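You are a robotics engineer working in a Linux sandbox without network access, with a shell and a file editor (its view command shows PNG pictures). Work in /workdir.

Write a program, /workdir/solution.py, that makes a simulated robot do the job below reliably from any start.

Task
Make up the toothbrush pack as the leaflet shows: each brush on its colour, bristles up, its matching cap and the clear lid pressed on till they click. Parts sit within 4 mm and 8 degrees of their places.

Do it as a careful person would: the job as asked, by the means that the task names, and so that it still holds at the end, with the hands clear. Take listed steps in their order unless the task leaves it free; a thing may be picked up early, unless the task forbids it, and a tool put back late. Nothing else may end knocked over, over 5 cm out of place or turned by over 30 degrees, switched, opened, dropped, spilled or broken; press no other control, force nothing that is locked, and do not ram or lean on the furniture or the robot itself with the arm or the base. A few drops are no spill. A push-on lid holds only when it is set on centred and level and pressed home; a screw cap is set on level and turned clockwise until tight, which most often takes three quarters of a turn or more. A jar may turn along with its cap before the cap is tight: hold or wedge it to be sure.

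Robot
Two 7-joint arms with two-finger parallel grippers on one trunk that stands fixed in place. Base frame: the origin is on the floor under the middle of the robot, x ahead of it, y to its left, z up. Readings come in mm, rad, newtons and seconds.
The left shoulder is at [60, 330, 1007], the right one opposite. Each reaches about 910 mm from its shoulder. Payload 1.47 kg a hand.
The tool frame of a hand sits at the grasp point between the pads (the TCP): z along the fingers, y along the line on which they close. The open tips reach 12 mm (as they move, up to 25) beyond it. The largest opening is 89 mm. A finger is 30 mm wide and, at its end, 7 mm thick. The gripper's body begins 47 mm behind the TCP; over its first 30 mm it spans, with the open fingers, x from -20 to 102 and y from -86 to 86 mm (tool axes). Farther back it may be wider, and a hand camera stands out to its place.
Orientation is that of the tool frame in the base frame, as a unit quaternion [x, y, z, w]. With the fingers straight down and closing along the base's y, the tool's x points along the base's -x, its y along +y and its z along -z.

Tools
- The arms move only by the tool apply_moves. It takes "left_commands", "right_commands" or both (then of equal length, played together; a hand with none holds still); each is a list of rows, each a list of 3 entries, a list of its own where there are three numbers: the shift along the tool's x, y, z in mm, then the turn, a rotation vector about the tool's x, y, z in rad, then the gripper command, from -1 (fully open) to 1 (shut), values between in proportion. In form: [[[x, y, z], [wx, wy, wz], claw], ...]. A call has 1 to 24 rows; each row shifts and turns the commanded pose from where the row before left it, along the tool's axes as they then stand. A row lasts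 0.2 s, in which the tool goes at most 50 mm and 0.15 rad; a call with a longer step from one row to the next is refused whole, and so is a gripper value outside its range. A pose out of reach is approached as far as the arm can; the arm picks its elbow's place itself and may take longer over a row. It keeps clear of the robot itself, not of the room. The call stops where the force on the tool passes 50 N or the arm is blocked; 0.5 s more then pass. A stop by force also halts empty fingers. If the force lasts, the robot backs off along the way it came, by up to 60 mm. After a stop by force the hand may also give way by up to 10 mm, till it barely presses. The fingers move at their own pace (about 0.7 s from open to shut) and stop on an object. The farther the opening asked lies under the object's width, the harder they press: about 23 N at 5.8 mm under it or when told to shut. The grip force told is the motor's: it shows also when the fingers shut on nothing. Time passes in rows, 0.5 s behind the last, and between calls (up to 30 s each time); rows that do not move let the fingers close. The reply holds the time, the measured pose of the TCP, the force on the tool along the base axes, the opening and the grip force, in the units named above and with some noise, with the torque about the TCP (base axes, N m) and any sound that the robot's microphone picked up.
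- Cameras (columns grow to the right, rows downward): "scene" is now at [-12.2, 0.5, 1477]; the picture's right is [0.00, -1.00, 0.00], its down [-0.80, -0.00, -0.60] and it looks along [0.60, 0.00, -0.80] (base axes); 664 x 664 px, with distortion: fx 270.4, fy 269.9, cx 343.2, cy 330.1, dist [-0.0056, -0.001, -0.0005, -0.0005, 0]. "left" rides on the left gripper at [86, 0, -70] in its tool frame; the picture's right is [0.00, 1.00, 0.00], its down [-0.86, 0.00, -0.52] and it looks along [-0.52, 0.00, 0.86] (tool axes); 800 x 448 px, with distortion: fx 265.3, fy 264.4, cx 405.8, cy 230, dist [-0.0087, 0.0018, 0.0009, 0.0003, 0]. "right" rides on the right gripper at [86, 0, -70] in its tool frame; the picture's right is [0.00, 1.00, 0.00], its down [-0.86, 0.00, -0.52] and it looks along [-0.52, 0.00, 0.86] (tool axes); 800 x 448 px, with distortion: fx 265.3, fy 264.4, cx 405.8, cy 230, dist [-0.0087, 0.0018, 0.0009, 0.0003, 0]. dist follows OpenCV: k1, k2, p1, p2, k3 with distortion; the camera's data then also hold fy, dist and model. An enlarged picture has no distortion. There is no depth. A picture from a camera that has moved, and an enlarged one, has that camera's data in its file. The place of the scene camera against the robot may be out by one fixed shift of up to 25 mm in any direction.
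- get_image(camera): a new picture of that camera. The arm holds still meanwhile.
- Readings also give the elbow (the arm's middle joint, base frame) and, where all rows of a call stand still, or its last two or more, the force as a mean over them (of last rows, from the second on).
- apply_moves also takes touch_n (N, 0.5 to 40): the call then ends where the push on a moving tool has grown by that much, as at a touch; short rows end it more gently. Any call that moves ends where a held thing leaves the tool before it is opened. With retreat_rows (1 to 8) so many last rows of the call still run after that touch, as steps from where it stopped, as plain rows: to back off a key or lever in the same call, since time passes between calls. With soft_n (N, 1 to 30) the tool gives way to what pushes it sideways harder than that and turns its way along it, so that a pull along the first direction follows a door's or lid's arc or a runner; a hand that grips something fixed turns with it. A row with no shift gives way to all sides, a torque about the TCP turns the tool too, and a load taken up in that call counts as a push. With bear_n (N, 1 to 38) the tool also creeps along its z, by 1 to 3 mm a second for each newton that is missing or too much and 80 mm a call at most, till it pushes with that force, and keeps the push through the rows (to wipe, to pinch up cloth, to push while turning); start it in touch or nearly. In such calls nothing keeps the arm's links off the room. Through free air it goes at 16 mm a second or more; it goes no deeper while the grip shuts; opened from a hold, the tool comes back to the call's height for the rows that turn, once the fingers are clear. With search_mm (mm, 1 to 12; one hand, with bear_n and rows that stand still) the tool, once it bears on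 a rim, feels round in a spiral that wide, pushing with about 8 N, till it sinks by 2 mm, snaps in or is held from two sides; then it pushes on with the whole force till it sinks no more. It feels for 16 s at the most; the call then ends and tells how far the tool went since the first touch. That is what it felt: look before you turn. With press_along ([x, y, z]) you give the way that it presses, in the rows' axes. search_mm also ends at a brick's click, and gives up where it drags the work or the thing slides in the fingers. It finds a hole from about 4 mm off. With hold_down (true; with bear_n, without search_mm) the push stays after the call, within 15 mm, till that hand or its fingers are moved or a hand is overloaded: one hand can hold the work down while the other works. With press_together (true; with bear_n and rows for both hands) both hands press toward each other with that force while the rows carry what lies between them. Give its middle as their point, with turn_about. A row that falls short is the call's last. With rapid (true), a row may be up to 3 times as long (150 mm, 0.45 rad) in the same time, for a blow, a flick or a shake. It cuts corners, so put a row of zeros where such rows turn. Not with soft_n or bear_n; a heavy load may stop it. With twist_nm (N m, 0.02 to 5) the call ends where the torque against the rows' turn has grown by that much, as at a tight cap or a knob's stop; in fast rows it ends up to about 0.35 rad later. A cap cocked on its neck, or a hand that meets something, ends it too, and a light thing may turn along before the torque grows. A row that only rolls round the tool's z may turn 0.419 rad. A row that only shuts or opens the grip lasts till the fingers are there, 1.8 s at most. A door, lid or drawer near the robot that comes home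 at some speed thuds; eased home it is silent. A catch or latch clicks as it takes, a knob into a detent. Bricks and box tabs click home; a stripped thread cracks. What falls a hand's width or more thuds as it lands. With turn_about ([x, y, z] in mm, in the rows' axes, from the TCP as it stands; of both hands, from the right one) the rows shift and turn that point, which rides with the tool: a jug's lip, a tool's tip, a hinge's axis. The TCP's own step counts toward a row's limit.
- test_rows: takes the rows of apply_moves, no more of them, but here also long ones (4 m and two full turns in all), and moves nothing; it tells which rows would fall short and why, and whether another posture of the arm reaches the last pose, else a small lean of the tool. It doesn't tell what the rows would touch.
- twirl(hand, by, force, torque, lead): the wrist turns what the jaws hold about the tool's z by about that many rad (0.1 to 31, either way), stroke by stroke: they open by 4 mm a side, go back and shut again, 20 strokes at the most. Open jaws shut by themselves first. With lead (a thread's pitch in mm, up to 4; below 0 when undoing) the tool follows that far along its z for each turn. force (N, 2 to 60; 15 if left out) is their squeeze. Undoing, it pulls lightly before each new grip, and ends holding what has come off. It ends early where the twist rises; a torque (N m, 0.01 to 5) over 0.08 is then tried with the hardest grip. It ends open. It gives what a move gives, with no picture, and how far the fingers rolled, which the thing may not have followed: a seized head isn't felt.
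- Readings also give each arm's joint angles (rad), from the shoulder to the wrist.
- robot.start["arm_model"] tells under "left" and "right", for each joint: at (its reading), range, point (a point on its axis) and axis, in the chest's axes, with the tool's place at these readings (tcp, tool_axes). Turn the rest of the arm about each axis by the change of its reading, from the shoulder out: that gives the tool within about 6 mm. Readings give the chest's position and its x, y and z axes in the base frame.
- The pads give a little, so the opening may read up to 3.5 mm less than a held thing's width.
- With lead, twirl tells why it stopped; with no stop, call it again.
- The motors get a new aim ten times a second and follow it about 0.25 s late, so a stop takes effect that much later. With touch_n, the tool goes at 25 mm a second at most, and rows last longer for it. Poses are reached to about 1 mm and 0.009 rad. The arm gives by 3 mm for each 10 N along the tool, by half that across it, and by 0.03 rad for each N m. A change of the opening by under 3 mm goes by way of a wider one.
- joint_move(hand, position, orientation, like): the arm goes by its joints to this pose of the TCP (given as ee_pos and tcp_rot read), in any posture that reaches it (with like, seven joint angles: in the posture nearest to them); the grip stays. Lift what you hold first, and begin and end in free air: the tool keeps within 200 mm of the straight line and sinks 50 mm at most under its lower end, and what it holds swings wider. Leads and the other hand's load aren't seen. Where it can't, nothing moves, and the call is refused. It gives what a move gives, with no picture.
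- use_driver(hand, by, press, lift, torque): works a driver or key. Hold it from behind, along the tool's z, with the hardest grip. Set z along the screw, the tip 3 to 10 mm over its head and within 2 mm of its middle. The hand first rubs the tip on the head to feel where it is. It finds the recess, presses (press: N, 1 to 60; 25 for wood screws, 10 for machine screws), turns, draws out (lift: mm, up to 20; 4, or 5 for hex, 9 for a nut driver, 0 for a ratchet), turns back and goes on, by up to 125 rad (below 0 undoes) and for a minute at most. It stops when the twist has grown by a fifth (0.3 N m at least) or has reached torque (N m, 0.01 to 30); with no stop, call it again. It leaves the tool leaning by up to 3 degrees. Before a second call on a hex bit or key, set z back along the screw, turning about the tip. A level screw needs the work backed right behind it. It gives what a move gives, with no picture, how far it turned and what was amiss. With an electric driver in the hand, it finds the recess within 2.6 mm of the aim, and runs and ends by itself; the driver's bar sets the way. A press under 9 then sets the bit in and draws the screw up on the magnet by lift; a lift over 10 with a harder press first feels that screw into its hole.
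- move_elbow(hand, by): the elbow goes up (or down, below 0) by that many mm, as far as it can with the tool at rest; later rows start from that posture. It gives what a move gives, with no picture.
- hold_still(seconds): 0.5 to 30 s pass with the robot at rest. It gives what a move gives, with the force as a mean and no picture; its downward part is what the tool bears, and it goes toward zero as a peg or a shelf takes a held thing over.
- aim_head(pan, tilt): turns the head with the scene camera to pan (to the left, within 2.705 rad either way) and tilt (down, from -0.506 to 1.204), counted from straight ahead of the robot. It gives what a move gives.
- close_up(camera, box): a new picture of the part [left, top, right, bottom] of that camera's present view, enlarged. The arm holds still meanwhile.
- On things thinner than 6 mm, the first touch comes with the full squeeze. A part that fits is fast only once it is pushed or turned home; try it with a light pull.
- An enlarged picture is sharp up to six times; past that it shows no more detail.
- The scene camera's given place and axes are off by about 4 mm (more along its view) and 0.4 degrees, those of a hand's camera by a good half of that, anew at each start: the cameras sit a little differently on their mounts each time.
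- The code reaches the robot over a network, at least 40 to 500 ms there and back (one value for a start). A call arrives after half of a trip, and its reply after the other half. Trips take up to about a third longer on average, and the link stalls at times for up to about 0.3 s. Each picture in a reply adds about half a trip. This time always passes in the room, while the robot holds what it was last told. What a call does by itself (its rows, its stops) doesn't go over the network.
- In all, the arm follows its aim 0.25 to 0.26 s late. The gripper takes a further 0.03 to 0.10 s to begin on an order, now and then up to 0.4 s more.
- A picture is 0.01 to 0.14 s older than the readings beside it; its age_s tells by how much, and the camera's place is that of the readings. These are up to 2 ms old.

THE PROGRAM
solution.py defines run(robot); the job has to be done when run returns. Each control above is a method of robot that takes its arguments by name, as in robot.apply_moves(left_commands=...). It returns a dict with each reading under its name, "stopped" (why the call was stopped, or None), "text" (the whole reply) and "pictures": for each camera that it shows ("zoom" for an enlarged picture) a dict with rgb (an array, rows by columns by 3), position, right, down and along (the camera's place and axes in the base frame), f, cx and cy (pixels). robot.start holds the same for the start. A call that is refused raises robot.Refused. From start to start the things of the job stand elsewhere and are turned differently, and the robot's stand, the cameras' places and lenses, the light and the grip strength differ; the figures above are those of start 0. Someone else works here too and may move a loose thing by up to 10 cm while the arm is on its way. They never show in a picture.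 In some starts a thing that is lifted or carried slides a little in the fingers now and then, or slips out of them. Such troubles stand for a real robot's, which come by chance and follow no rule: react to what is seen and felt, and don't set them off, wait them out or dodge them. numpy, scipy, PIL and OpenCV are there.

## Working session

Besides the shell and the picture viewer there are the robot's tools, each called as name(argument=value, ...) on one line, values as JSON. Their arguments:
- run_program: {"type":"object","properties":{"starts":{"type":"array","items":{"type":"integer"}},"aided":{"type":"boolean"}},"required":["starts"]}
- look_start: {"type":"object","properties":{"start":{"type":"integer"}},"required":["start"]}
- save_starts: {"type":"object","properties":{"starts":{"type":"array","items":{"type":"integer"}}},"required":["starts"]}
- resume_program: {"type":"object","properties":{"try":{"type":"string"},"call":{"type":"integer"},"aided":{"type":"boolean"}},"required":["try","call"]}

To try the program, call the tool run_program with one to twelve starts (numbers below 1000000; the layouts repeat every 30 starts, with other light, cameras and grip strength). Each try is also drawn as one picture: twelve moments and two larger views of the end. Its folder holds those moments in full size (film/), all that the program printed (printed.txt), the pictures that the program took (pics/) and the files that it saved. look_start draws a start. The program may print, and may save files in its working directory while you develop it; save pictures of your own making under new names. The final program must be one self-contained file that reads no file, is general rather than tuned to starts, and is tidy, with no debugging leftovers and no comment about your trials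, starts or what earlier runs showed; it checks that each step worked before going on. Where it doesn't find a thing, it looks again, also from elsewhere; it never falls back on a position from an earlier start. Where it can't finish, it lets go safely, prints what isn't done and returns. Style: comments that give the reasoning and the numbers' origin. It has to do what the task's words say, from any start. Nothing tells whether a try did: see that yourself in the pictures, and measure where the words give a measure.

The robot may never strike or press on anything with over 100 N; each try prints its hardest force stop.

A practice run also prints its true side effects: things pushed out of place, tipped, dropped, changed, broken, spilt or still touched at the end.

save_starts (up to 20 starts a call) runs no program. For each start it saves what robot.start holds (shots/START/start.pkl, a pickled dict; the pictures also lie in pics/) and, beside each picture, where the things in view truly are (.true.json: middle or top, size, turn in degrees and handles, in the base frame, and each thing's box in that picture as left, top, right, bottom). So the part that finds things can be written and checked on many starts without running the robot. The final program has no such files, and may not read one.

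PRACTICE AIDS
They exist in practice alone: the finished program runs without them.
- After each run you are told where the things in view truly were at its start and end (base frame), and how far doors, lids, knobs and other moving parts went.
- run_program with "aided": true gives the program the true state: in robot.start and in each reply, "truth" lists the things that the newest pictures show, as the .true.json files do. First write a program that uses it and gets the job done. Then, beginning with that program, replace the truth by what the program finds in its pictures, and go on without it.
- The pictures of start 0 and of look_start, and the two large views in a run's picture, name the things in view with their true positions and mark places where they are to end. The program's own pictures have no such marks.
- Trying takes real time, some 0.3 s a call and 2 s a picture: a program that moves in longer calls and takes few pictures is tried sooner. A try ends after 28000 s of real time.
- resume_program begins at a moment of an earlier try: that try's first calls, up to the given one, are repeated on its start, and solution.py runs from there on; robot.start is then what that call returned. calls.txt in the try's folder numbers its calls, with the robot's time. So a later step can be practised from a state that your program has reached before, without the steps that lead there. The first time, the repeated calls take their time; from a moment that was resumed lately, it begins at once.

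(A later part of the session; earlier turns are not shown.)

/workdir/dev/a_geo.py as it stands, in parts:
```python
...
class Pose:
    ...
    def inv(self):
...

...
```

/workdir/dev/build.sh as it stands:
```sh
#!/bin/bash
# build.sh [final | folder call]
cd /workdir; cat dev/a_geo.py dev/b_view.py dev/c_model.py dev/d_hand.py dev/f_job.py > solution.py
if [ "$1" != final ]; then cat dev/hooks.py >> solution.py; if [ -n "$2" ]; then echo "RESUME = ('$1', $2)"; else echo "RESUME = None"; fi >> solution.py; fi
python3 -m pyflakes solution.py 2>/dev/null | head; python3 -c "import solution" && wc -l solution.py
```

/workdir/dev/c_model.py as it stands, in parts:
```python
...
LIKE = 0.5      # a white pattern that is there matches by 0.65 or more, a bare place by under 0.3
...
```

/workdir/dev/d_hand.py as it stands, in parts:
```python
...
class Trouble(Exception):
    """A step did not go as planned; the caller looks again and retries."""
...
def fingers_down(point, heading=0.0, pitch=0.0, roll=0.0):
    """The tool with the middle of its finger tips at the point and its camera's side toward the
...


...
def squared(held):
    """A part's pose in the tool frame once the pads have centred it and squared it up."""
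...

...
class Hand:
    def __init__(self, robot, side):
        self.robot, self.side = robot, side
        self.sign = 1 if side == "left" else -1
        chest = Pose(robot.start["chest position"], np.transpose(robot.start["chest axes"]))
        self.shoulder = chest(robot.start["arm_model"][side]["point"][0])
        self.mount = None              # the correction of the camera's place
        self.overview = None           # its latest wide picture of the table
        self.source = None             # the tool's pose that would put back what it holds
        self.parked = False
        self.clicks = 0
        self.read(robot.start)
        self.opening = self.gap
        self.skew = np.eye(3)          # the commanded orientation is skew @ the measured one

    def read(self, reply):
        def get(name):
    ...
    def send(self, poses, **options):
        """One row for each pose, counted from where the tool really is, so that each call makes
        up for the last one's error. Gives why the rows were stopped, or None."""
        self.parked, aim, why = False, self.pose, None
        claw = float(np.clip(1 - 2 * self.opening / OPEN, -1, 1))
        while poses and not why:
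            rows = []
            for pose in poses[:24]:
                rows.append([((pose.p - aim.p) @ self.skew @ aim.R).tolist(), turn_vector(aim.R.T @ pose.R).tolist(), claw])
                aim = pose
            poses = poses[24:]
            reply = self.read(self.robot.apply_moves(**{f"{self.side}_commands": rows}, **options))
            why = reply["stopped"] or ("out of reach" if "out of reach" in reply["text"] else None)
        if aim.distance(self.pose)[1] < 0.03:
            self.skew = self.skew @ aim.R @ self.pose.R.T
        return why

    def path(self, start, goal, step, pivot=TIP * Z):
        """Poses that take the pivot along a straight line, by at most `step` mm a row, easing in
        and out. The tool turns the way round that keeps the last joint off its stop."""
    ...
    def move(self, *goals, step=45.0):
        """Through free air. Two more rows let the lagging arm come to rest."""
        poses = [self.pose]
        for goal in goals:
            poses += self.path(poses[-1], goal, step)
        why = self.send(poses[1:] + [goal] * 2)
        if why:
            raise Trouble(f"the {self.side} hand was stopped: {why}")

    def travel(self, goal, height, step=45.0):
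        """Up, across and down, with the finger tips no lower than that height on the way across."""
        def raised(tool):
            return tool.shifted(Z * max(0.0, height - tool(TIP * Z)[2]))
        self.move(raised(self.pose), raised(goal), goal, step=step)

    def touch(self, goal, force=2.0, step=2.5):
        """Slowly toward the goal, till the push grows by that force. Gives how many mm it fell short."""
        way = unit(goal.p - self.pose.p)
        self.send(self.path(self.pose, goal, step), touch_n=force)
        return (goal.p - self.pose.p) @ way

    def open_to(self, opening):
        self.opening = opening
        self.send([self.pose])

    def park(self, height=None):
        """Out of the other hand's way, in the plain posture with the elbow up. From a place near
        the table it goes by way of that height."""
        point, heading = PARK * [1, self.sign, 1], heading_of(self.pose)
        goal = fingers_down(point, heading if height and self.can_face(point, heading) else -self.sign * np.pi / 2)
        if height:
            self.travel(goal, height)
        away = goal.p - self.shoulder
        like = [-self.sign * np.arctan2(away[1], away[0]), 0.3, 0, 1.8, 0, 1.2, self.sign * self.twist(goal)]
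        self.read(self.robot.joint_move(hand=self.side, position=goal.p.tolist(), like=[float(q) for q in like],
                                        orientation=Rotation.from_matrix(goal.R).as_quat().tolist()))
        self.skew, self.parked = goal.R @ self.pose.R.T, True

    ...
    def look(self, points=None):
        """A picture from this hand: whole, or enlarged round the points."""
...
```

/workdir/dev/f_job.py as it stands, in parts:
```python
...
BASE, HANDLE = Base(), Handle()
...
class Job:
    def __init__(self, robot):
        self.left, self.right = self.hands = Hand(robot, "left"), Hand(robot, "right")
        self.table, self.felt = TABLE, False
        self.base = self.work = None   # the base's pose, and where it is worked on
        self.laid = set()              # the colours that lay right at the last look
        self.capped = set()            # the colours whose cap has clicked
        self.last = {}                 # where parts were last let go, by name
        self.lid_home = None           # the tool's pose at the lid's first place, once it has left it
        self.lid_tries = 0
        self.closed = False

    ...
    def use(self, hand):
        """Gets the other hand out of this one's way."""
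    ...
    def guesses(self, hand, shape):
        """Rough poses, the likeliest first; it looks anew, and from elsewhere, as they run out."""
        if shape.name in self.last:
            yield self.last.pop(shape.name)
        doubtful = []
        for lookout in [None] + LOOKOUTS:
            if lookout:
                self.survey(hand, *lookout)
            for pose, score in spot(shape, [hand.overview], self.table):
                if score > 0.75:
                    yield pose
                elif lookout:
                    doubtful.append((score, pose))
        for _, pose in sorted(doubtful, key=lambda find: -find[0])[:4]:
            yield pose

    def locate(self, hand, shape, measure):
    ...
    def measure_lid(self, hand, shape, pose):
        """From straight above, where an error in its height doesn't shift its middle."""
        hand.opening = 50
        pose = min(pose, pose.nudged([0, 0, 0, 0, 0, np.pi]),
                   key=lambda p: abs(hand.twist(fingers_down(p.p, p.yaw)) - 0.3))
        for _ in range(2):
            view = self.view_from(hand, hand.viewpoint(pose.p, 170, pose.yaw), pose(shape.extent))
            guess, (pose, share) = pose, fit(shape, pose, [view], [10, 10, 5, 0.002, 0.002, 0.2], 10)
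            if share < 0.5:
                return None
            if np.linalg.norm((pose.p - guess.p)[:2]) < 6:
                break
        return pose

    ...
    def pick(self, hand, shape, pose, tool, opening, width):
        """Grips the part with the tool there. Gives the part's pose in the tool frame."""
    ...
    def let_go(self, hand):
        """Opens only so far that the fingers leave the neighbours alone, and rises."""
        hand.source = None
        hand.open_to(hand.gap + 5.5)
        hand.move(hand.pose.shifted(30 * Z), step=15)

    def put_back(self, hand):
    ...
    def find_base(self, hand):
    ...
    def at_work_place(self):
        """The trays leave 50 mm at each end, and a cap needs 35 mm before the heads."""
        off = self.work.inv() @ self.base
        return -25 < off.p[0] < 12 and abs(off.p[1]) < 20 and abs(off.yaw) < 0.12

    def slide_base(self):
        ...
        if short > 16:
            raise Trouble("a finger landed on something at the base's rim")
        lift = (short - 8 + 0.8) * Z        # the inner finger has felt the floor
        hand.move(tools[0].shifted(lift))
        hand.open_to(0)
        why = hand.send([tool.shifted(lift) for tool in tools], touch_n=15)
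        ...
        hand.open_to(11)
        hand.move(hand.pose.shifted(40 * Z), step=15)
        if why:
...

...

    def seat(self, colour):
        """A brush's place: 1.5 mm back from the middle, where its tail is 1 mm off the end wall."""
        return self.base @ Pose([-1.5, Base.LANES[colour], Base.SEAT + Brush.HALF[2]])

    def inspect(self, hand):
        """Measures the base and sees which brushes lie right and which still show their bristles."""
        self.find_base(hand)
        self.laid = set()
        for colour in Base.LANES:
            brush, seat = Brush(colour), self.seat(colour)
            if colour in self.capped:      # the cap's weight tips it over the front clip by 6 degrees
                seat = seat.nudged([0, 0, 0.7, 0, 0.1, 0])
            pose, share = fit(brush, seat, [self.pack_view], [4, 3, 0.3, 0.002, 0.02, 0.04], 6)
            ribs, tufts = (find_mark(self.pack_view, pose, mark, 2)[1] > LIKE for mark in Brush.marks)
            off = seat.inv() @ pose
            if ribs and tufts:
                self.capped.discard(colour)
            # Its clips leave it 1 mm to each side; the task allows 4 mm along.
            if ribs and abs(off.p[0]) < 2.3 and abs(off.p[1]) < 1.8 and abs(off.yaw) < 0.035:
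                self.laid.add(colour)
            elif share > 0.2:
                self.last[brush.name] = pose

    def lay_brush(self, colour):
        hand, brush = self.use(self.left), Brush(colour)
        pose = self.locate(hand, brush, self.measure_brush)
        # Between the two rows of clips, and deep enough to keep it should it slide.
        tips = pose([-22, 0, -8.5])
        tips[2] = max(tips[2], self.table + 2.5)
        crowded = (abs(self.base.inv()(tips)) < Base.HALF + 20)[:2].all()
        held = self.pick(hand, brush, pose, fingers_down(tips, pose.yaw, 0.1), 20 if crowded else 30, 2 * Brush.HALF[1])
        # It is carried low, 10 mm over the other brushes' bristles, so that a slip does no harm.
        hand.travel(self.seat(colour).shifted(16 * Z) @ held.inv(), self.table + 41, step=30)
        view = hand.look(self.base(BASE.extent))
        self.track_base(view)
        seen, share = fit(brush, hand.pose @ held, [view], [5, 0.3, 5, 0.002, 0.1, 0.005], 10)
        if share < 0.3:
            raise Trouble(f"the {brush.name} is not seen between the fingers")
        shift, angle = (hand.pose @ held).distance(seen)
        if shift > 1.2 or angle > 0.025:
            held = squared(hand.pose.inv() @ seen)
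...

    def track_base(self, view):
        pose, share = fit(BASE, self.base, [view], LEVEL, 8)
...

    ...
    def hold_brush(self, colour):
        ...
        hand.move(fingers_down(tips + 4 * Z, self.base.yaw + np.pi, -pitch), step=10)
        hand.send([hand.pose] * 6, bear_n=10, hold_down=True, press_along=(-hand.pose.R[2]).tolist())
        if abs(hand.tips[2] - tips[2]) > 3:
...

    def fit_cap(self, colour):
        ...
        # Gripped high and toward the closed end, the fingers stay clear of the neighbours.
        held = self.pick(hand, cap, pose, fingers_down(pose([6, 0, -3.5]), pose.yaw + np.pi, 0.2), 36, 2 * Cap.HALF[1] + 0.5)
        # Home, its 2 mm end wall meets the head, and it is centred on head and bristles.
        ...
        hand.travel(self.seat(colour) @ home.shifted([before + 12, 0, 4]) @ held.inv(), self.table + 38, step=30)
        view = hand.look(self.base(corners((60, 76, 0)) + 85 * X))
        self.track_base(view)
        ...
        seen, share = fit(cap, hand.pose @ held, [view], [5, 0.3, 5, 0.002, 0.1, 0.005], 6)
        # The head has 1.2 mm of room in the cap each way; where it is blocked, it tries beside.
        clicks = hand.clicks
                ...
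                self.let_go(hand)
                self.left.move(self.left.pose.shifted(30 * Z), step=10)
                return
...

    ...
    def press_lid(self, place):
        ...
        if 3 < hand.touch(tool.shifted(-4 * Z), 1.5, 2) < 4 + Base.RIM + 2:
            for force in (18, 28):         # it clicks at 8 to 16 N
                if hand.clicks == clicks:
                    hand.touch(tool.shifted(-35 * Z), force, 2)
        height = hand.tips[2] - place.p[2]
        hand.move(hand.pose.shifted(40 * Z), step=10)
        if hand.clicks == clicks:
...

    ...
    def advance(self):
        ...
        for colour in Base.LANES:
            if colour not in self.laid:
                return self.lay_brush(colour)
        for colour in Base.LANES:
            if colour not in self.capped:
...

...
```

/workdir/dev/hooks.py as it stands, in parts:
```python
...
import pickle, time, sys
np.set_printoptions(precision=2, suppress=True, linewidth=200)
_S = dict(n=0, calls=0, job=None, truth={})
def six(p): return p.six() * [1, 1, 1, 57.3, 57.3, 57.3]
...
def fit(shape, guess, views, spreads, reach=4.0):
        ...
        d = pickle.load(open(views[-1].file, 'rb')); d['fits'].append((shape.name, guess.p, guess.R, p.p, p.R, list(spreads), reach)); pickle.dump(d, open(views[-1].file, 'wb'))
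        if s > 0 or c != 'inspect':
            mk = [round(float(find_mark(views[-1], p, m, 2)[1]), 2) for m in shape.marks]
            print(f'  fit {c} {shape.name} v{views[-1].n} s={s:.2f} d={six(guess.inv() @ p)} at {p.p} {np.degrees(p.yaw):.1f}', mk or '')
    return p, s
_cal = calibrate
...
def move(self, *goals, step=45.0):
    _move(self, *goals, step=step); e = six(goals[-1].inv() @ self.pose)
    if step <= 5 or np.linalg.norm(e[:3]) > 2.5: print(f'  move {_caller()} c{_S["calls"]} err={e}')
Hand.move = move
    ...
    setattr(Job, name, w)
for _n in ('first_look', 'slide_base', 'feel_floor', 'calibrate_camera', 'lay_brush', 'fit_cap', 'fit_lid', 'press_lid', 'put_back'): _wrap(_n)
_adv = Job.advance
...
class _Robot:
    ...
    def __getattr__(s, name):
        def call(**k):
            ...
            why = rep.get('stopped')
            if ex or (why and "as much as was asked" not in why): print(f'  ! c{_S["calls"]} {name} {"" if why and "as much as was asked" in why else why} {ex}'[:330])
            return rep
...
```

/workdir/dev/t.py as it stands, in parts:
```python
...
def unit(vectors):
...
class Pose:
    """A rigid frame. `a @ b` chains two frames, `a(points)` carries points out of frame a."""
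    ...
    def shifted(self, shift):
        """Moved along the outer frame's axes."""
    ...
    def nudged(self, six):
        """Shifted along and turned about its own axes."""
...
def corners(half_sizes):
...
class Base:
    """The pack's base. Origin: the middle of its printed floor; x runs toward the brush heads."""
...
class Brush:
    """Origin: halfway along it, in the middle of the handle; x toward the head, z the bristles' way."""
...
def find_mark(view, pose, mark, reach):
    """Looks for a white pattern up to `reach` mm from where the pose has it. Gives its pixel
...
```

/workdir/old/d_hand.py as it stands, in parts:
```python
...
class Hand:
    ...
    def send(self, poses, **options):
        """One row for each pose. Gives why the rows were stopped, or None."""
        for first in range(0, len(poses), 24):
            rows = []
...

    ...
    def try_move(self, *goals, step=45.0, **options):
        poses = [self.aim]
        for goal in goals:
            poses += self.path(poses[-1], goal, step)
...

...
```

View /workdir/runs/020_start10/film.png

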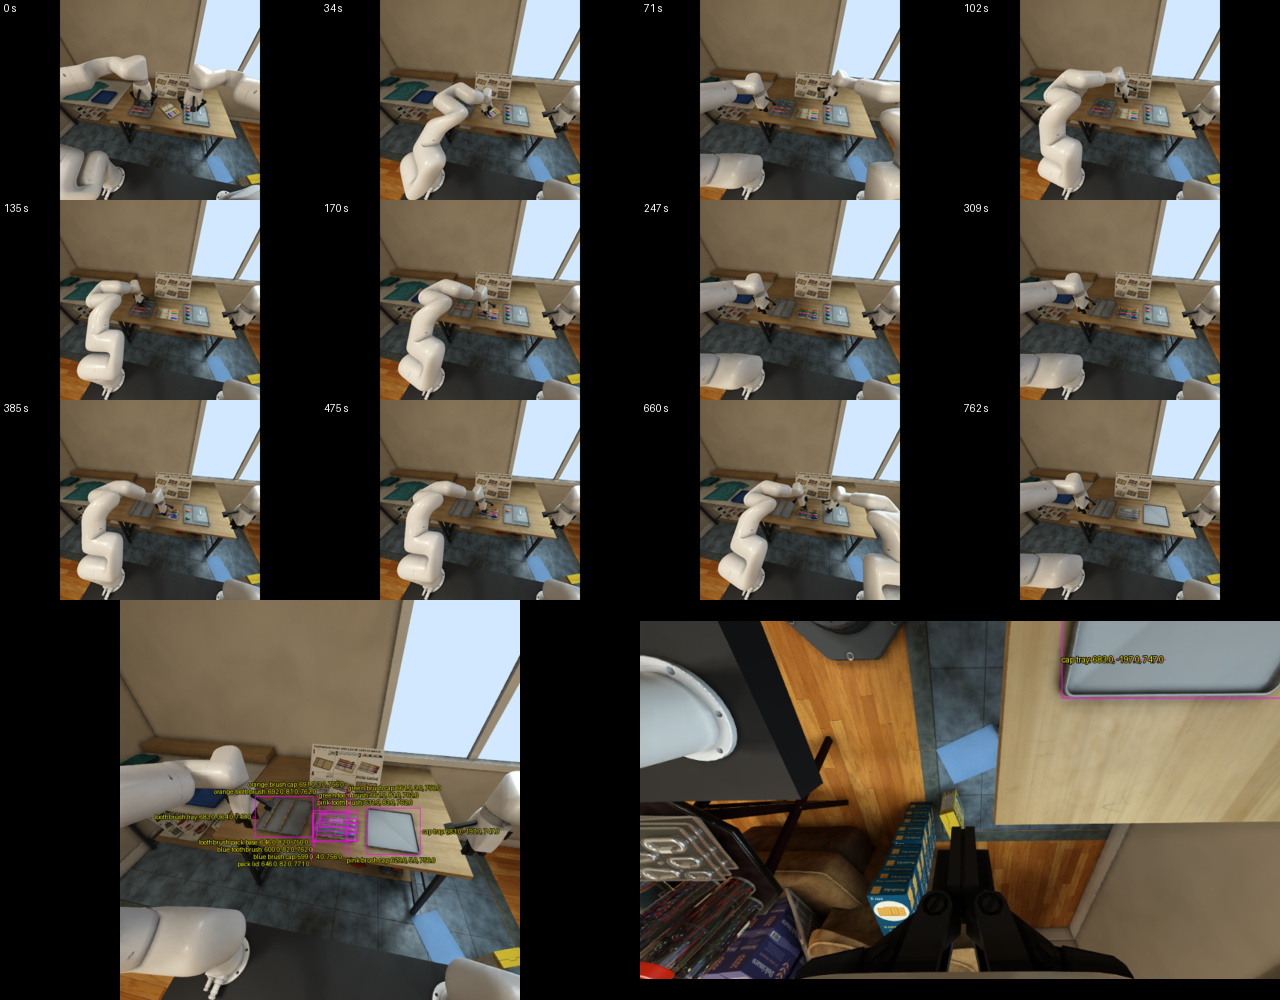

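```bash
cd /workdir && cp dev/f_job.py old/f_job_020.py && cp dev/d_hand.py old/d_hand_020.py && python3 - <<'EOF'
import re
def sub(f, a, b, n=1):
    s = open(f).read(); assert s.count(a) >= 1, (f, a); open(f, 'w').write(s.replace(a, b) if n == 0 else s.replace(a, b, n))
H, J = 'dev/d_hand.py', 'dev/f_job.py'
sub(H, """        self.skew = np.eye(3)          # the commanded orientation is skew @ the measured one
""", """        self.skew = np.eye(3)          # the commanded orientation is skew @ the measured one
        self.aim = self.pose           # where the commanded pose puts the tool, on average
""")
sub(H, """        \"\"\"One row for each pose, counted from where the tool really is, so that each call makes
        up for the last one's error. Gives why the rows were stopped, or None.\"\"\"
        self.parked, aim, why = False, self.pose, None""", """        \"\"\"One row for each pose. Gives why the rows were stopped, or None.\"\"\"
        self.parked, aim, why = False, self.aim, None""")
sub(H, """            self.skew = self.skew @ aim.R @ self.pose.R.T
        return why""", """            self.skew = self.skew @ aim.R @ self.pose.R.T
        # A small miss is half a lasting offset, which the next call makes up for, and half chance.
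        miss = self.pose.p - aim.p
        self.aim = self.pose if why or np.linalg.norm(miss) > 4 else self.pose.shifted(-miss / 2)
        return why""")
sub(H, "        poses = [self.pose]\n", "        poses = [self.aim]\n")
sub(H, "self.move(raised(self.pose), raised(goal)", "self.move(raised(self.aim), raised(goal)")
sub(H, """        way = unit(goal.p - self.pose.p)
        self.send(self.path(self.pose, goal, step), touch_n=force)""", """        way = unit(goal.p - self.aim.p)
        self.send(self.path(self.aim, goal, step), touch_n=force)""")
sub(H, """        self.opening = opening
        self.send([self.pose])
""", """        self.opening, aim = opening, self.aim
        self.send([aim])
        self.aim = aim
""")
sub(H, "self.skew, self.parked = goal.R @ self.pose.R.T, True", "self.aim, self.skew, self.parked = self.pose, goal.R @ self.pose.R.T, True")

sub(J, """        \"\"\"Opens only so far that the fingers leave the neighbours alone, and rises.\"\"\"
        hand.source = None
        hand.open_to(hand.gap + 5.5)
        hand.move(hand.pose.shifted(30 * Z), step=15)
""", """        \"\"\"Opens only so far that the fingers leave the neighbours alone, and rises. The squeeze
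        is eased first, or they would spring open; by under 3 mm they would go wider on the way.\"\"\"
        hand.source = None
        hand.open_to(hand.gap - 1.3)
        hand.open_to(hand.gap + 3.9)
        hand.move(hand.aim.shifted(30 * Z), step=15)
""")
sub(J, "hand.move(hand.pose.shifted(40 * Z), step=15)", "hand.move(hand.aim.shifted(40 * Z), step=15)")
sub(J, "hand.move(hand.pose.shifted(40 * Z), step=10)", "hand.move(hand.aim.shifted(40 * Z), step=10)")
sub(J, "self.left.move(self.left.pose.shifted(30 * Z), step=10)", "self.left.move(self.left.aim.shifted(30 * Z), step=10)")
sub(J, "hand.send([hand.pose] * 6, bear_n=10,", "hand.send([hand.aim] * 6, bear_n=7,")
sub(J, "abs(off.p[1]) < 20 and", "abs(off.p[1]) < 35 and")
sub(J, "if score > 0.75:", "if score > 0.65:")
sub(J, """            if share < 0.5:
                return None
            if np.linalg""", """            if share < 0.7:
                return None
            if np.linalg""")
s = open(J).read()
a, b = s.index("    def seat(self, colour):"), s.index("    def track_base(self, view):")
s = s[:a] + '''    def seat(self, colour):
        """A brush's place. With its cap it is then in the middle, its tail 1.5 mm off the end wall."""
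        return self.base @ Pose([-1, Base.LANES[colour], Base.SEAT + Brush.HALF[2]])

    def resting(self, colour):
        """A cap's weight tips its brush over the front clip by 6 degrees."""
        return self.seat(colour).nudged(np.array([0, 0, 0.7, 0, 0.1, 0]) * (colour in self.capped))

    def inspect(self, hand):
        """Measures the base and sees which brushes lie right and which still show their bristles."""
        self.find_base(hand)
        self.laid, self.askew = set(), {}
        for colour in Base.LANES:
            brush, seat = Brush(colour), self.resting(colour)
            pose, share = fit(brush, seat, [self.pack_view], [4, 3, 0.3, 0.002, 0.02, 0.04], 6)
            ribs, tufts = (find_mark(self.pack_view, pose, mark, 2)[1] > LIKE for mark in Brush.marks)
            off = seat.inv() @ pose
            if ribs and tufts:
                self.capped.discard(colour)
            # Of the task's 4 mm, this leaves 1.3 for the measurement, at the brush and at its cap.
            if ribs and abs(off.p[0]) < 2.5 and abs(off.p[1]) < 1.8 and abs(off(78 * X)[1]) < 2.7:
                self.laid.add(colour)
            elif ribs and share > 0.3 and abs(off.p[1]) < 4:
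                self.askew[colour] = pose
            elif share > 0.2:
                self.last[brush.name] = pose

    def straighten(self, colour):
        """Pinches a brush that lies nearly right, high up, where the fingers spare its neighbours."""
        hand, pose = self.use(self.left), self.askew[colour]
        held = self.pick(hand, Brush(colour), pose, fingers_down(pose([-22, 0, -2]), pose.yaw), 18, 2 * Brush.HALF[1])
        goal = self.resting(colour)
        goal.p[2] = pose.p[2]
        hand.move(hand.aim.shifted(2 * Z), goal.shifted(2 * Z) @ held.inv(), step=3)
        hand.touch(goal @ held.inv(), 1.5, 1)
        self.let_go(hand)

    def check_grip(self, hand, shape, held, view, spreads):
        """Sees where a held part sits now. Sideways it can only be midway between the fingers:
        what the picture has it off by is an error in the camera's place, and is taken out."""
        seen, share = fit(shape, hand.pose @ held, [view], spreads, 8)
        if share < 0.3:
            raise Trouble(f"the {shape.name} is not seen between the fingers")
        seen = hand.pose.inv() @ seen
        hand.mount[0] -= seen.p[1]
        view.camera = view.told.nudged(hand.mount)
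        return squared(seen) if np.linalg.norm((seen.p - held.p) * (X + Z)) > 1.8 else held

    def lay_brush(self, colour):
        hand, brush = self.use(self.left), Brush(colour)
        pose = self.locate(hand, brush, self.measure_brush)
        # Between the two rows of clips, deep enough to keep it should it slide, and leaning so
        # that the camera sees its bristles.
        tips = pose([-22, 0, -7])
        tips[2] = max(tips[2], self.table + 4.5)
        crowded = (abs(self.base.inv()(tips)) < Base.HALF + 20)[:2].all()
        held = self.pick(hand, brush, pose, fingers_down(tips, pose.yaw, 0.25), 18 if crowded else 30, 2 * Brush.HALF[1])
        # It is carried low, 10 mm over the other brushes' bristles, so that a slip does no harm.
        hand.travel(self.seat(colour).shifted(16 * Z) @ held.inv(), self.table + 41, step=30)
        view = hand.look(self.base(BASE.extent))
        held = self.check_grip(hand, brush, held, view, [5, 2, 5, 0.002, 0.002, 0.005])
        self.track_base(view)
        tool = self.seat(colour) @ held.inv()
        hand.move(tool.shifted(14 * Z), step=15)
        hand.move(tool.shifted(9 * Z), step=5)
        # On top of the clips it stops 7 mm high; the next look will show that.
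        hand.touch(tool.shifted(-4 * Z), 1.5, 2)
        self.let_go(hand)

''' + s[b:]
s = s.replace("""fingers_down(pose([6, 0, -3.5]), pose.yaw + np.pi, 0.2)""", """fingers_down(pose([6, 0, 0.5]), pose.yaw + np.pi, 0.1)""")
a, b = s.index("        view = hand.look(self.base(corners((60, 76, 0))"), s.index("        # The head has 1.2 mm")
s = s[:a] + '''        held = self.check_grip(hand, cap, held, hand.look((hand.pose @ held)(cap.extent)), [0.7, 2, 5, 0.002, 0.002, 0.005])
        view = hand.look(self.base(corners((60, 76, 0)) + 85 * X))
        self.track_base(view)
        head, _ = fit(brush, self.seat(colour), [view], [3, 1, 0.1, 0.002, 0.002, 0.015], 4)
        if find_mark(view, head, Brush.TUFTS, 1)[1] < LIKE:
            raise Trouble(f"the {brush.name}'s bristles are not seen")
''' + s[b:]
s = s.replace("""            for force in (18, 28):         # it clicks at 8 to 16 N
                if hand.clicks == clicks:
                    hand.touch(tool.shifted(-35 * Z), force, 2)
""", """            hand.touch(tool.shifted(-35 * Z), 18, 2)      # it clicks at 16 N at the most
            if hand.clicks == clicks:
                hand.touch(tool.shifted(-35 * Z), 12, 2)
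""")
s = s.replace("""            if colour not in self.laid:
                return self.lay_brush(colour)
""", """            if colour not in self.laid:
                return self.straighten(colour) if colour in self.askew else self.lay_brush(colour)
""")
s = s.replace("""        self.capped = set()  """, """        self.askew = {}                # the poses of those that lay nearly right
        self.capped = set()  """)
open(J, 'w').write(s)

K = 'dev/hooks.py'
sub(K, "_S = dict(", """_LOG = open('log.txt', 'w'); _print = print
def print(*a):
    _print(*a, file=_LOG, flush=True)
    if not str(a[0]).startswith((' ', '==')): _print(*a)
def _true(name):
    key = {'base': 'pack base', 'lid': 'pack lid'}.get(name) or name.replace(' cap', ' brush cap') if not name.endswith('brush') else name.replace('brush', 'toothbrush')
    return [(t['centre'], t['yaw'], t['tilt']) for t in _S.get('last') or [] if key in t['name']][:1] or ''
_S = dict(""")
sub(K, "if s > 0 or c != 'inspect':", "if s > 0.15 or c != 'inspect':")
sub(K, "mk or '')\n", "mk or '', _true(shape.name))\n")
sub(K, "'lay_brush', 'fit_cap',", "'lay_brush', 'straighten', 'fit_cap',")
sub(K, "if ex or (why and \"as much as was asked\" not in why): print(f'  ! c{_S[\"calls\"]} {name} {\"\" if why and \"as much as was asked\" in why else why} {ex}'[:330])",
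 "if why and 'as much as was asked' in why: why = ''; ex = [l for l in ex if 'as much as' not in l]\n            if ex or why: print(f'  ! c{_S[\"calls\"]} {name} {why} {ex}'[:330])")
sub(K, "if step <= 5 or np.linalg.norm(e[:3]) > 2.5:", "if step <= 5 or np.linalg.norm(e[:3]) > 3.5:")
sub(K, "np.set_printoptions(precision=2,", "np.set_printoptions(precision=1,")
EOF
dev/build.sh
```

```text
1248 solution.py
```

run_program(starts=[11,12,13,14], aided=true)

```text
start 11: the program ran to its end; ended at 709 s after 337 calls; force stops 0; side effects: none; picture: runs/025_start11/film.png
truly, at the start (base frame, mm): toothbrush pack base middle [644.0, 28.0, 750.0], turned -7.0 degrees; blue toothbrush middle [690.0, 287.0, 763.0], turned 166.0 degrees; pink toothbrush middle [593.0, 311.0, 763.0], turned 166.0 degrees; green toothbrush middle [738.0, 276.0, 763.0], turned 166.0 degrees; orange toothbrush middle [641.0, 299.0, 763.0], turned 166.0 degrees; blue brush cap middle [658.0, -217.0, 754.0], turned 180.0 degrees; pink brush cap middle [758.0, -217.0, 754.0], turned 180.0 degrees; green brush cap middle [608.0, -217.0, 754.0], turned 180.0 degrees; orange brush cap middle [708.0, -217.0, 754.0], turned 180.0 degrees; pack lid middle [683.0, -334.0, 769.0], turned 0.0 degrees; toothbrush tray middle [665.0, 292.0, 747.0], turned -104.0 degrees
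truly, at the end (base frame, mm): toothbrush pack base middle [646.0, -9.0, 750.0], turned -90.0 degrees; blue toothbrush middle [600.0, -9.0, 762.0], turned -180.0 degrees; pink toothbrush middle [630.0, -9.0, 762.0], turned -180.0 degrees; green toothbrush middle [661.0, -10.0, 762.0], turned -180.0 degrees; orange toothbrush middle [693.0, -8.0, 762.0], turned 180.0 degrees; blue brush cap middle [600.0, -87.0, 756.0], turned -180.0 degrees; pink brush cap middle [631.0, -87.0, 756.0], turned -180.0 degrees; green brush cap middle [662.0, -87.0, 756.0], turned -180.0 degrees; orange brush cap middle [693.0, -86.0, 756.0], turned 180.0 degrees; pack lid middle [646.0, -9.0, 771.0], turned 90.0 degrees; toothbrush tray middle [665.0, 292.0, 747.0], turned -104.0 degrees; cap tray middle [683.0, -297.0, 747.0], turned -90.0 degrees
Trouble: the fingers shut to 0.0 mm at the lid
The pack is made up.
calls 337 pictures 67 clock 708.9 real 476

start 12: the program ran to its end; ended at 595 s after 266 calls; force stops 0; side effects: none; picture: runs/025_start12/film.png
truly, at the start (base frame, mm): toothbrush pack base middle [687.0, 17.0, 750.0], turned 6.0 degrees; blue toothbrush middle [712.0, 346.0, 763.0], turned -176.0 degrees; pink toothbrush middle [612.0, 340.0, 763.0], turned -176.0 degrees; green toothbrush middle [762.0, 349.0, 763.0], turned -176.0 degrees; orange toothbrush middle [662.0, 343.0, 763.0], turned -176.0 degrees; blue brush cap middle [658.0, -167.0, 754.0], turned 180.0 degrees; pink brush cap middle [758.0, -167.0, 754.0], turned 180.0 degrees; green brush cap middle [608.0, -167.0, 754.0], turned 180.0 degrees; orange brush cap middle [708.0, -167.0, 754.0], turned 180.0 degrees; pack lid middle [683.0, -284.0, 769.0], turned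 0.0 degrees; toothbrush tray middle [687.0, 343.0, 747.0], turned -86.0 degrees
truly, at the end (base frame, mm): toothbrush pack base middle [650.0, 44.0, 750.0], turned -91.0 degrees; blue toothbrush middle [604.0, 44.0, 762.0], turned 179.0 degrees; pink toothbrush middle [634.0, 44.0, 762.0], turned 179.0 degrees; green toothbrush middle [665.0, 44.0, 762.0], turned 179.0 degrees; orange toothbrush middle [696.0, 43.0, 762.0], turned 179.0 degrees; blue brush cap middle [602.0, -34.0, 756.0], turned 179.0 degrees; pink brush cap middle [633.0, -33.0, 756.0], turned 179.0 degrees; green brush cap middle [664.0, -34.0, 756.0], turned 179.0 degrees; orange brush cap middle [695.0, -35.0, 756.0], turned 179.0 degrees; pack lid middle [650.0, 44.0, 771.0], turned 89.0 degrees; toothbrush tray middle [687.0, 343.0, 747.0], turned -86.0 degrees; cap tray middle [683.0, -247.0, 747.0], turned -90.0 degrees
The pack is made up.
calls 266 pictures 52 clock 594.8 real 399

start 13: the program ran to its end; ended at 660 s after 307 calls; force stops 0; side effects: none; picture: runs/025_start13/film.png
truly, at the start (base frame, mm): toothbrush pack base middle [611.0, 39.0, 750.0], turned 25.0 degrees; blue toothbrush middle [712.0, 299.0, 763.0], turned 174.0 degrees; pink toothbrush middle [612.0, 308.0, 763.0], turned 174.0 degrees; green toothbrush middle [762.0, 294.0, 763.0], turned 174.0 degrees; orange toothbrush middle [662.0, 304.0, 763.0], turned 174.0 degrees; blue brush cap middle [658.0, -167.0, 754.0], turned 180.0 degrees; pink brush cap middle [758.0, -167.0, 754.0], turned 180.0 degrees; green brush cap middle [608.0, -167.0, 754.0], turned 180.0 degrees; orange brush cap middle [708.0, -167.0, 754.0], turned 180.0 degrees; pack lid middle [683.0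, -284.0, 769.0], turned 0.0 degrees; toothbrush tray middle [687.0, 300.0, 747.0], turned -96.0 degrees
truly, at the end (base frame, mm): toothbrush pack base middle [648.0, 21.0, 750.0], turned -91.0 degrees; blue toothbrush middle [601.0, 20.0, 762.0], turned 179.0 degrees; pink toothbrush middle [633.0, 21.0, 762.0], turned 179.0 degrees; green toothbrush middle [663.0, 20.0, 762.0], turned 179.0 degrees; orange toothbrush middle [695.0, 21.0, 762.0], turned 179.0 degrees; blue brush cap middle [600.0, -58.0, 756.0], turned 179.0 degrees; pink brush cap middle [632.0, -57.0, 756.0], turned 180.0 degrees; green brush cap middle [662.0, -58.0, 756.0], turned 179.0 degrees; orange brush cap middle [694.0, -57.0, 756.0], turned 179.0 degrees; pack lid middle [648.0, 21.0, 769.0], turned 90.0 degrees; toothbrush tray middle [687.0, 300.0, 747.0], turned -96.0 degrees; cap tray middle [683.0, -247.0, 747.0], turned -90.0 degrees
Trouble: the orange cap did not go on
The pack is made up.
calls 307 pictures 57 clock 660.2 real 468

start 14: the program ran to its end; ended at 831 s after 327 calls; force stops 0; side effects: none; picture: runs/025_start14/film.png
truly, at the start (base frame, mm): toothbrush pack base middle [689.0, 49.0, 750.0], turned -178.0 degrees; blue toothbrush middle [753.0, 321.0, 763.0], turned -177.0 degrees; pink toothbrush middle [653.0, 315.0, 763.0], turned -177.0 degrees; green toothbrush middle [803.0, 324.0, 763.0], turned -177.0 degrees; orange toothbrush middle [703.0, 318.0, 763.0], turned -177.0 degrees; blue brush cap middle [708.0, -167.0, 754.0], turned 180.0 degrees; pink brush cap middle [808.0, -167.0, 754.0], turned 180.0 degrees; green brush cap middle [658.0, -167.0, 754.0], turned 180.0 degrees; orange brush cap middle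 [758.0, -167.0, 754.0], turned 180.0 degrees; pack lid middle [733.0, -284.0, 769.0], turned 0.0 degrees; cap tray middle [733.0, -247.0, 747.0], turned -90.0 degrees
truly, at the end (base frame, mm): toothbrush pack base middle [654.0, 35.0, 750.0], turned -90.0 degrees; blue toothbrush middle [607.0, 35.0, 762.0], turned 180.0 degrees; pink toothbrush middle [638.0, 35.0, 762.0], turned -180.0 degrees; green toothbrush middle [669.0, 34.0, 762.0], turned 180.0 degrees; orange toothbrush middle [701.0, 35.0, 762.0], turned 180.0 degrees; blue brush cap middle [607.0, -43.0, 756.0], turned 180.0 degrees; pink brush cap middle [638.0, -43.0, 756.0], turned -180.0 degrees; green brush cap middle [669.0, -44.0, 756.0], turned -180.0 degrees; orange brush cap middle [701.0, -42.0, 756.0], turned -180.0 degrees; pack lid middle [654.0, 35.0, 769.0], turned 90.0 degrees; toothbrush tray middle [728.0, 318.0, 747.0], turned -87.0 degrees; cap tray middle [733.0, -247.0, 747.0], turned -90.0 degrees
Trouble: the green cap did not go on
The pack is made up.
calls 327 pictures 61 clock 830.4 real 552
```

```bash
cd /workdir; for s in 11 12 13 14; do echo "#### $s"; sed -n '/== fit_lid/,$p' runs/025_start$s/log.txt | grep -v "fit inspect" | cut -c1-190; done
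```

```text
#### 11
== fit_lid [] c249 t=520.4
  spot lid ['v2'] [([478.0, -111.0], -175, 0.68), ([683.0, -339.0], 175, 0.51)]
  fit measure_lid lid v52 s=0.36 d=[ 2.8 -1.3  2.4  0.  -0.  -5.7] at [ 480.9 -112.3  792.1] -0.3  [([683.0, -334.0, 769.0], 0.0, 0)]
  spot lid ['v53'] [([479.0, -109.0], 5, 0.67), ([684.0, -335.0], 180, 0.62)]
  fit measure_lid lid v54 s=0.37 d=[ 3.1 -0.8  3.2  0.  -0.  -5.3] at [ 481.8 -109.1  792.9] -0.4  [([683.0, -334.0, 769.0], 0.0, 0)]
  spot lid ['v55'] [([683.0, -334.0], 0, 0.97), ([484.0, -266.0], 174, 0.74)]
  fit measure_lid lid v56 s=1.00 d=[0.3 0.3 2.3 0.  0.  0. ] at [ 683.3 -333.7  792. ] 0.0  [([683.0, -334.0, 769.0], 0.0, 0)]
  touch pick c263 short=-1.0 err=[ 0.   1.4  0.9 -0.1 -0.  -0.1] gap=44.0 F=[1.0, 0.3, 0.0]
  fit measure_base base v57 s=0.73 d=[-0.  -0.1  0.   0.   0.   0. ] at [645.5 -10.3 743.7] -89.7  [([646.0, -11.0, 750.0], -90.0, 0)]
== put_back [] c269 t=571.0
  touch put_back c271 short=5.1 err=[ 1.   0.1 -5.1 -0.1  0.1  0.1] gap=21.9 F=[-1.0, 0.5, 0.3]
  fit measure_base base v58 s=0.65 d=[-0.4 -0.1 -0.4  0.   0.   0.1] at [645.5  -9.9 743.3] -89.6  [([646.0, -11.0, 750.0], -90.0, 0)]
== fit_lid [] c276 t=584.3
  spot lid ['v55'] [([683.0, -334.0], 0, 0.97), ([484.0, -266.0], 174, 0.74)]
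  fit measure_lid lid v59 s=0.99 d=[ 1.4 -0.6  2.3  0.   0.  -0.4] at [ 684.4 -334.6  792. ] -0.4  [([684.0, -335.0, 769.0], 0.0, 0)]
  touch pick c280 short=0.9 err=[-0.2 -0.1 -0.9  0.1 -0.2 -0.2] gap=43.5 F=[0.1, -0.2, 0.4]
Trouble: the fingers shut to 0.0 mm at the lid
  fit measure_base base v60 s=0.72 d=[ 0.6  0.   0.1  0.   0.  -0.1] at [645.5 -10.4 743.8] -89.7  [([646.0, -11.0, 750.0], -90.0, 0)]
== straighten ['pink'] c285 t=604.7
  touch pick c287 short=-1.0 err=[-0.8 -0.2  1.  -0.2 -0.1  0.3] gap=18.0 F=[-0.6, 0.1, 0.2]
  move straighten c289 err=[ 0.5 -1.2  0.   0.1  0.2 -0. ]
  touch straighten c290 short=0.4 err=[ 0.2  0.4 -0.6  0.1 -0.  -0. ] gap=11.9 F=[0.9, -0.3, -0.4]
  fit measure_base base v61 s=0.71 d=[-0.3 -0.2 -0.  -0.  -0.  -0.1] at [645.3 -10.1 743.7] -89.8  [([646.0, -11.0, 750.0], -90.0, 0)]
== straighten ['orange'] c295 t=620.4
  touch pick c297 short=-0.4 err=[-0.6 -0.3  0.5 -0.   0.2 -0. ] gap=17.6 F=[-0.7, 0.5, 0.4]
  move straighten c299 err=[ 0.3  0.5 -0.1  0.  -0.2 -0.1]
  touch straighten c300 short=0.7 err=[ 0.1  0.3 -0.7  0.  -0.2 -0.1] gap=12.0 F=[-0.3, -0.4, -1.2]
  fit measure_base base v62 s=0.73 d=[ 0.1 -0.9 -0.1 -0.  -0.  -0. ] at [644.5 -10.2 743.6] -89.8  [([645.0, -10.0, 750.0], -90.0, 0)]
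== fit_lid [] c305 t=636.2
  move park c306 err=[-2.7 -6.4 -0.3  0.   0.   0.1]
  spot lid ['v55'] [([683.0, -334.0], 0, 0.97), ([484.0, -266.0], 174, 0.74)]
  fit measure_lid lid v63 s=0.42 d=[ 0.2 -2.2  0.1  0.  -0.   0.1] at [ 683.2 -336.2  789.8] 0.1  [([702.0, -256.0, 769.0], 0.0, 0)]
  fit measure_lid lid v64 s=0.33 d=[ 3.2 -3.5 10.7 -0.   0.   6.2] at [ 486.8 -270.3  800.4] -0.1  [([702.0, -256.0, 769.0], 0.0, 0)]
  spot lid ['v65'] [([701.0, -258.0], 175, 0.73), ([480.0, -110.0], 6, 0.65)]
  fit measure_lid lid v66 s=1.00 d=[ 1.1  3.2  2.1 -0.   0.   4.7] at [ 702.5 -255.2  791.8] -0.1  [([702.0, -256.0, 769.0], 0.0, 0)]
  touch pick c317 short=-1.0 err=[-0.2  0.2  1.   0.2 -0.   0.2] gap=43.7 F=[-0.5, 0.7, -0.4]
  fit measure_base base v67 s=0.71 d=[ 0.   0.1 -0.   0.  -0.   0. ] at [644.6 -10.2 743.7] -89.8  [([645.0, -10.0, 750.0], -90.0, 0)]
  move fit_lid c325 err=[ 0.3 -2.3 -0.2  0.1 -0.   0.2]
  touch fit_lid c326 short=-0.1 err=[-0.3 -1.2  0.2  0.1 -0.  -0.3] gap=22.0 F=[-0.8, 0.0, -1.5]
  touch fit_lid c327 short=2.5 err=[ 0.  -0.1 -2.5  0.1  0.1 -0.3] gap=22.0 F=[0.0, 0.3, -0.2]
== press_lid [] c330 t=693.2
  ! c333 apply_moves  ['heard: snap']
  touch press_lid c333 short=5.7 err=[-0.2  0.6 -5.7  0.2 -0.2  0.2] gap=0.0 F=[0.4, -0.2, 0.3]
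  touch press_lid c334 short=36.7 err=[  0.3   0.5 -36.7  -0.5  -0.    0.2] gap=0.0 F=[-0.4, -0.4, -0.1]
  move park c336 err=[-2.8  1.5  3.1  0.2 -0.  -0. ]
The pack is made up.
calls 337 pictures 67 clock 708.9 real 476
#### 12
== fit_lid [] c240 t=530.5
  spot lid ['v2'] [([682.0, -285.0], -2, 0.95), ([761.0, -311.0], 143, 0.64)]
  fit measure_lid lid v51 s=0.92 d=[ 0.6  0.4  1.1 -0.   0.   1.7] at [ 682.9 -284.7  790.9] 0.0  [([683.0, -284.0, 769.0], 0.0, 0)]
  touch pick c246 short=0.0 err=[ 0.3 -0.1 -0.   0.1  0.1  0.4] gap=44.4 F=[-0.8, 0.1, -0.2]
  fit measure_base base v52 s=0.67 d=[ 0.1  0.3 -0.3  0.   0.   0. ] at [648.   42.2 743.5] -91.0  [([648.0, 42.0, 750.0], -91.0, 0)]
  move fit_lid c254 err=[ 0.2  0.3  0.6  0.1  0.2 -0.1]
  touch fit_lid c255 short=-0.4 err=[-0.2  0.3  0.4 -0.3 -0.4 -0.1] gap=21.8 F=[-0.2, 0.0, 0.1]
  touch fit_lid c256 short=7.3 err=[-0.4 -0.4 -7.3 -0.3  0.1 -0. ] gap=21.8 F=[-0.7, 0.1, -1.0]
== press_lid [] c259 t=578.4
  ! c262 apply_moves  ['heard: snap']
  touch press_lid c262 short=6.0 err=[-0.2  0.5 -6.   0.   0.  -0.1] gap=0.0 F=[1.0, 0.5, -0.5]
  touch press_lid c263 short=37.0 err=[  1.    0.3 -37.   -0.5   0.2  -0.1] gap=0.0 F=[-0.7, -0.2, 1.0]
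The pack is made up.
calls 266 pictures 52 clock 594.8 real 399
#### 13
== fit_lid [] c281 t=597.7
  spot lid ['v2'] [([680.0, -282.0], -1, 0.96), ([765.0, -312.0], 146, 0.61)]
  fit measure_lid lid v56 s=0.92 d=[ 3.  -2.1  0.9 -0.  -0.   1.6] at [ 683.1 -284.   790.6] 0.4  [([683.0, -284.0, 769.0], 0.0, 0)]
  touch pick c287 short=-0.5 err=[ 0.4 -0.8  0.5  0.   0.  -0.1] gap=43.2 F=[0.4, -0.8, 0.9]
  fit measure_base base v57 s=0.66 d=[ 0.3  0.1 -0.4 -0.  -0.  -0. ] at [646.6  20.5 743.3] -90.6  [([647.0, 21.0, 750.0], -91.0, 0)]
  move fit_lid c295 err=[ 0.3  1.5 -0.2  0.1  0.1 -0.2]
  touch fit_lid c296 short=0.0 err=[-0.2 -0.3 -0.   0.1  0.1 -0.2] gap=22.0 F=[-0.7, 0.3, 0.0]
  touch fit_lid c297 short=5.6 err=[ 0.4  0.3 -5.6 -0.  -0.4  0.3] gap=22.0 F=[0.4, -0.2, 0.4]
== press_lid [] c300 t=644.5
  touch press_lid c303 short=8.7 err=[-0.6  0.  -8.7  0.   0.  -0.2] gap=0.0 F=[-0.5, -0.9, 0.5]
  ! c304 apply_moves  ['heard: snap']
  touch press_lid c304 short=36.1 err=[ -0.3   0.2 -36.1   0.    0.    0.3] gap=0.0 F=[-0.5, 0.4, 1.6]
  move park c306 err=[-4.5 -1.7  8.   0.2 -0.  -0.1]
The pack is made up.
calls 307 pictures 57 clock 660.2 real 468
#### 14
== fit_lid [] c297 t=745.0
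  spot lid ['v2'] [([726.0, -287.0], 178, 0.57), ([615.0, -293.0], 107, 0.51)]
  spot lid ['v58'] [([728.0, -288.0], 177, 0.62), ([828.0, -196.0], 75, 0.53)]
  spot lid ['v59'] [([732.0, -285.0], 0, 0.97), ([790.0, -337.0], -180, 0.84)]
  fit measure_lid lid v60 s=0.93 d=[0.5 0.7 1.4 0.  0.  0. ] at [ 732.8 -284.   791.2] 0.2  [([733.0, -284.0, 769.0], 0.0, 0)]
  touch pick c307 short=0.1 err=[ 0.2  0.3 -0.1 -0.2  0.2 -0.1] gap=43.7 F=[0.6, -1.0, 0.0]
  fit measure_base base v61 s=0.71 d=[ 0.1  0.3 -0.2  0.  -0.   0. ] at [651.4  33.4 743.6] -89.9  [([651.0, 34.0, 750.0], -90.0, 0)]
  move fit_lid c315 err=[ 0.   0.4 -1.9 -0.1  0.2 -0.3]
  touch fit_lid c316 short=0.9 err=[ 0.4  1.  -0.9 -0.   0.1  0.1] gap=22.0 F=[-0.2, -0.7, -0.6]
  touch fit_lid c317 short=2.7 err=[ 0.4  0.9 -2.7 -0.  -0.2  0.1] gap=22.0 F=[-0.7, -0.4, 0.6]
== press_lid [] c320 t=811.8
  touch press_lid c323 short=6.1 err=[-0.3  0.6 -6.1  0.1  0.1 -0.3] gap=0.0 F=[1.0, -0.2, 0.6]
  ! c324 apply_moves  ['heard: snap']
  touch press_lid c324 short=35.8 err=[ -0.3   0.8 -35.8  -0.3   0.2  -0.3] gap=0.0 F=[-0.9, -0.2, 0.4]
  move park c326 err=[-1.8 -0.2  5.  -0.1 -0.1  0.2]
The pack is made up.
calls 327 pictures 61 clock 830.4 real 552
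```

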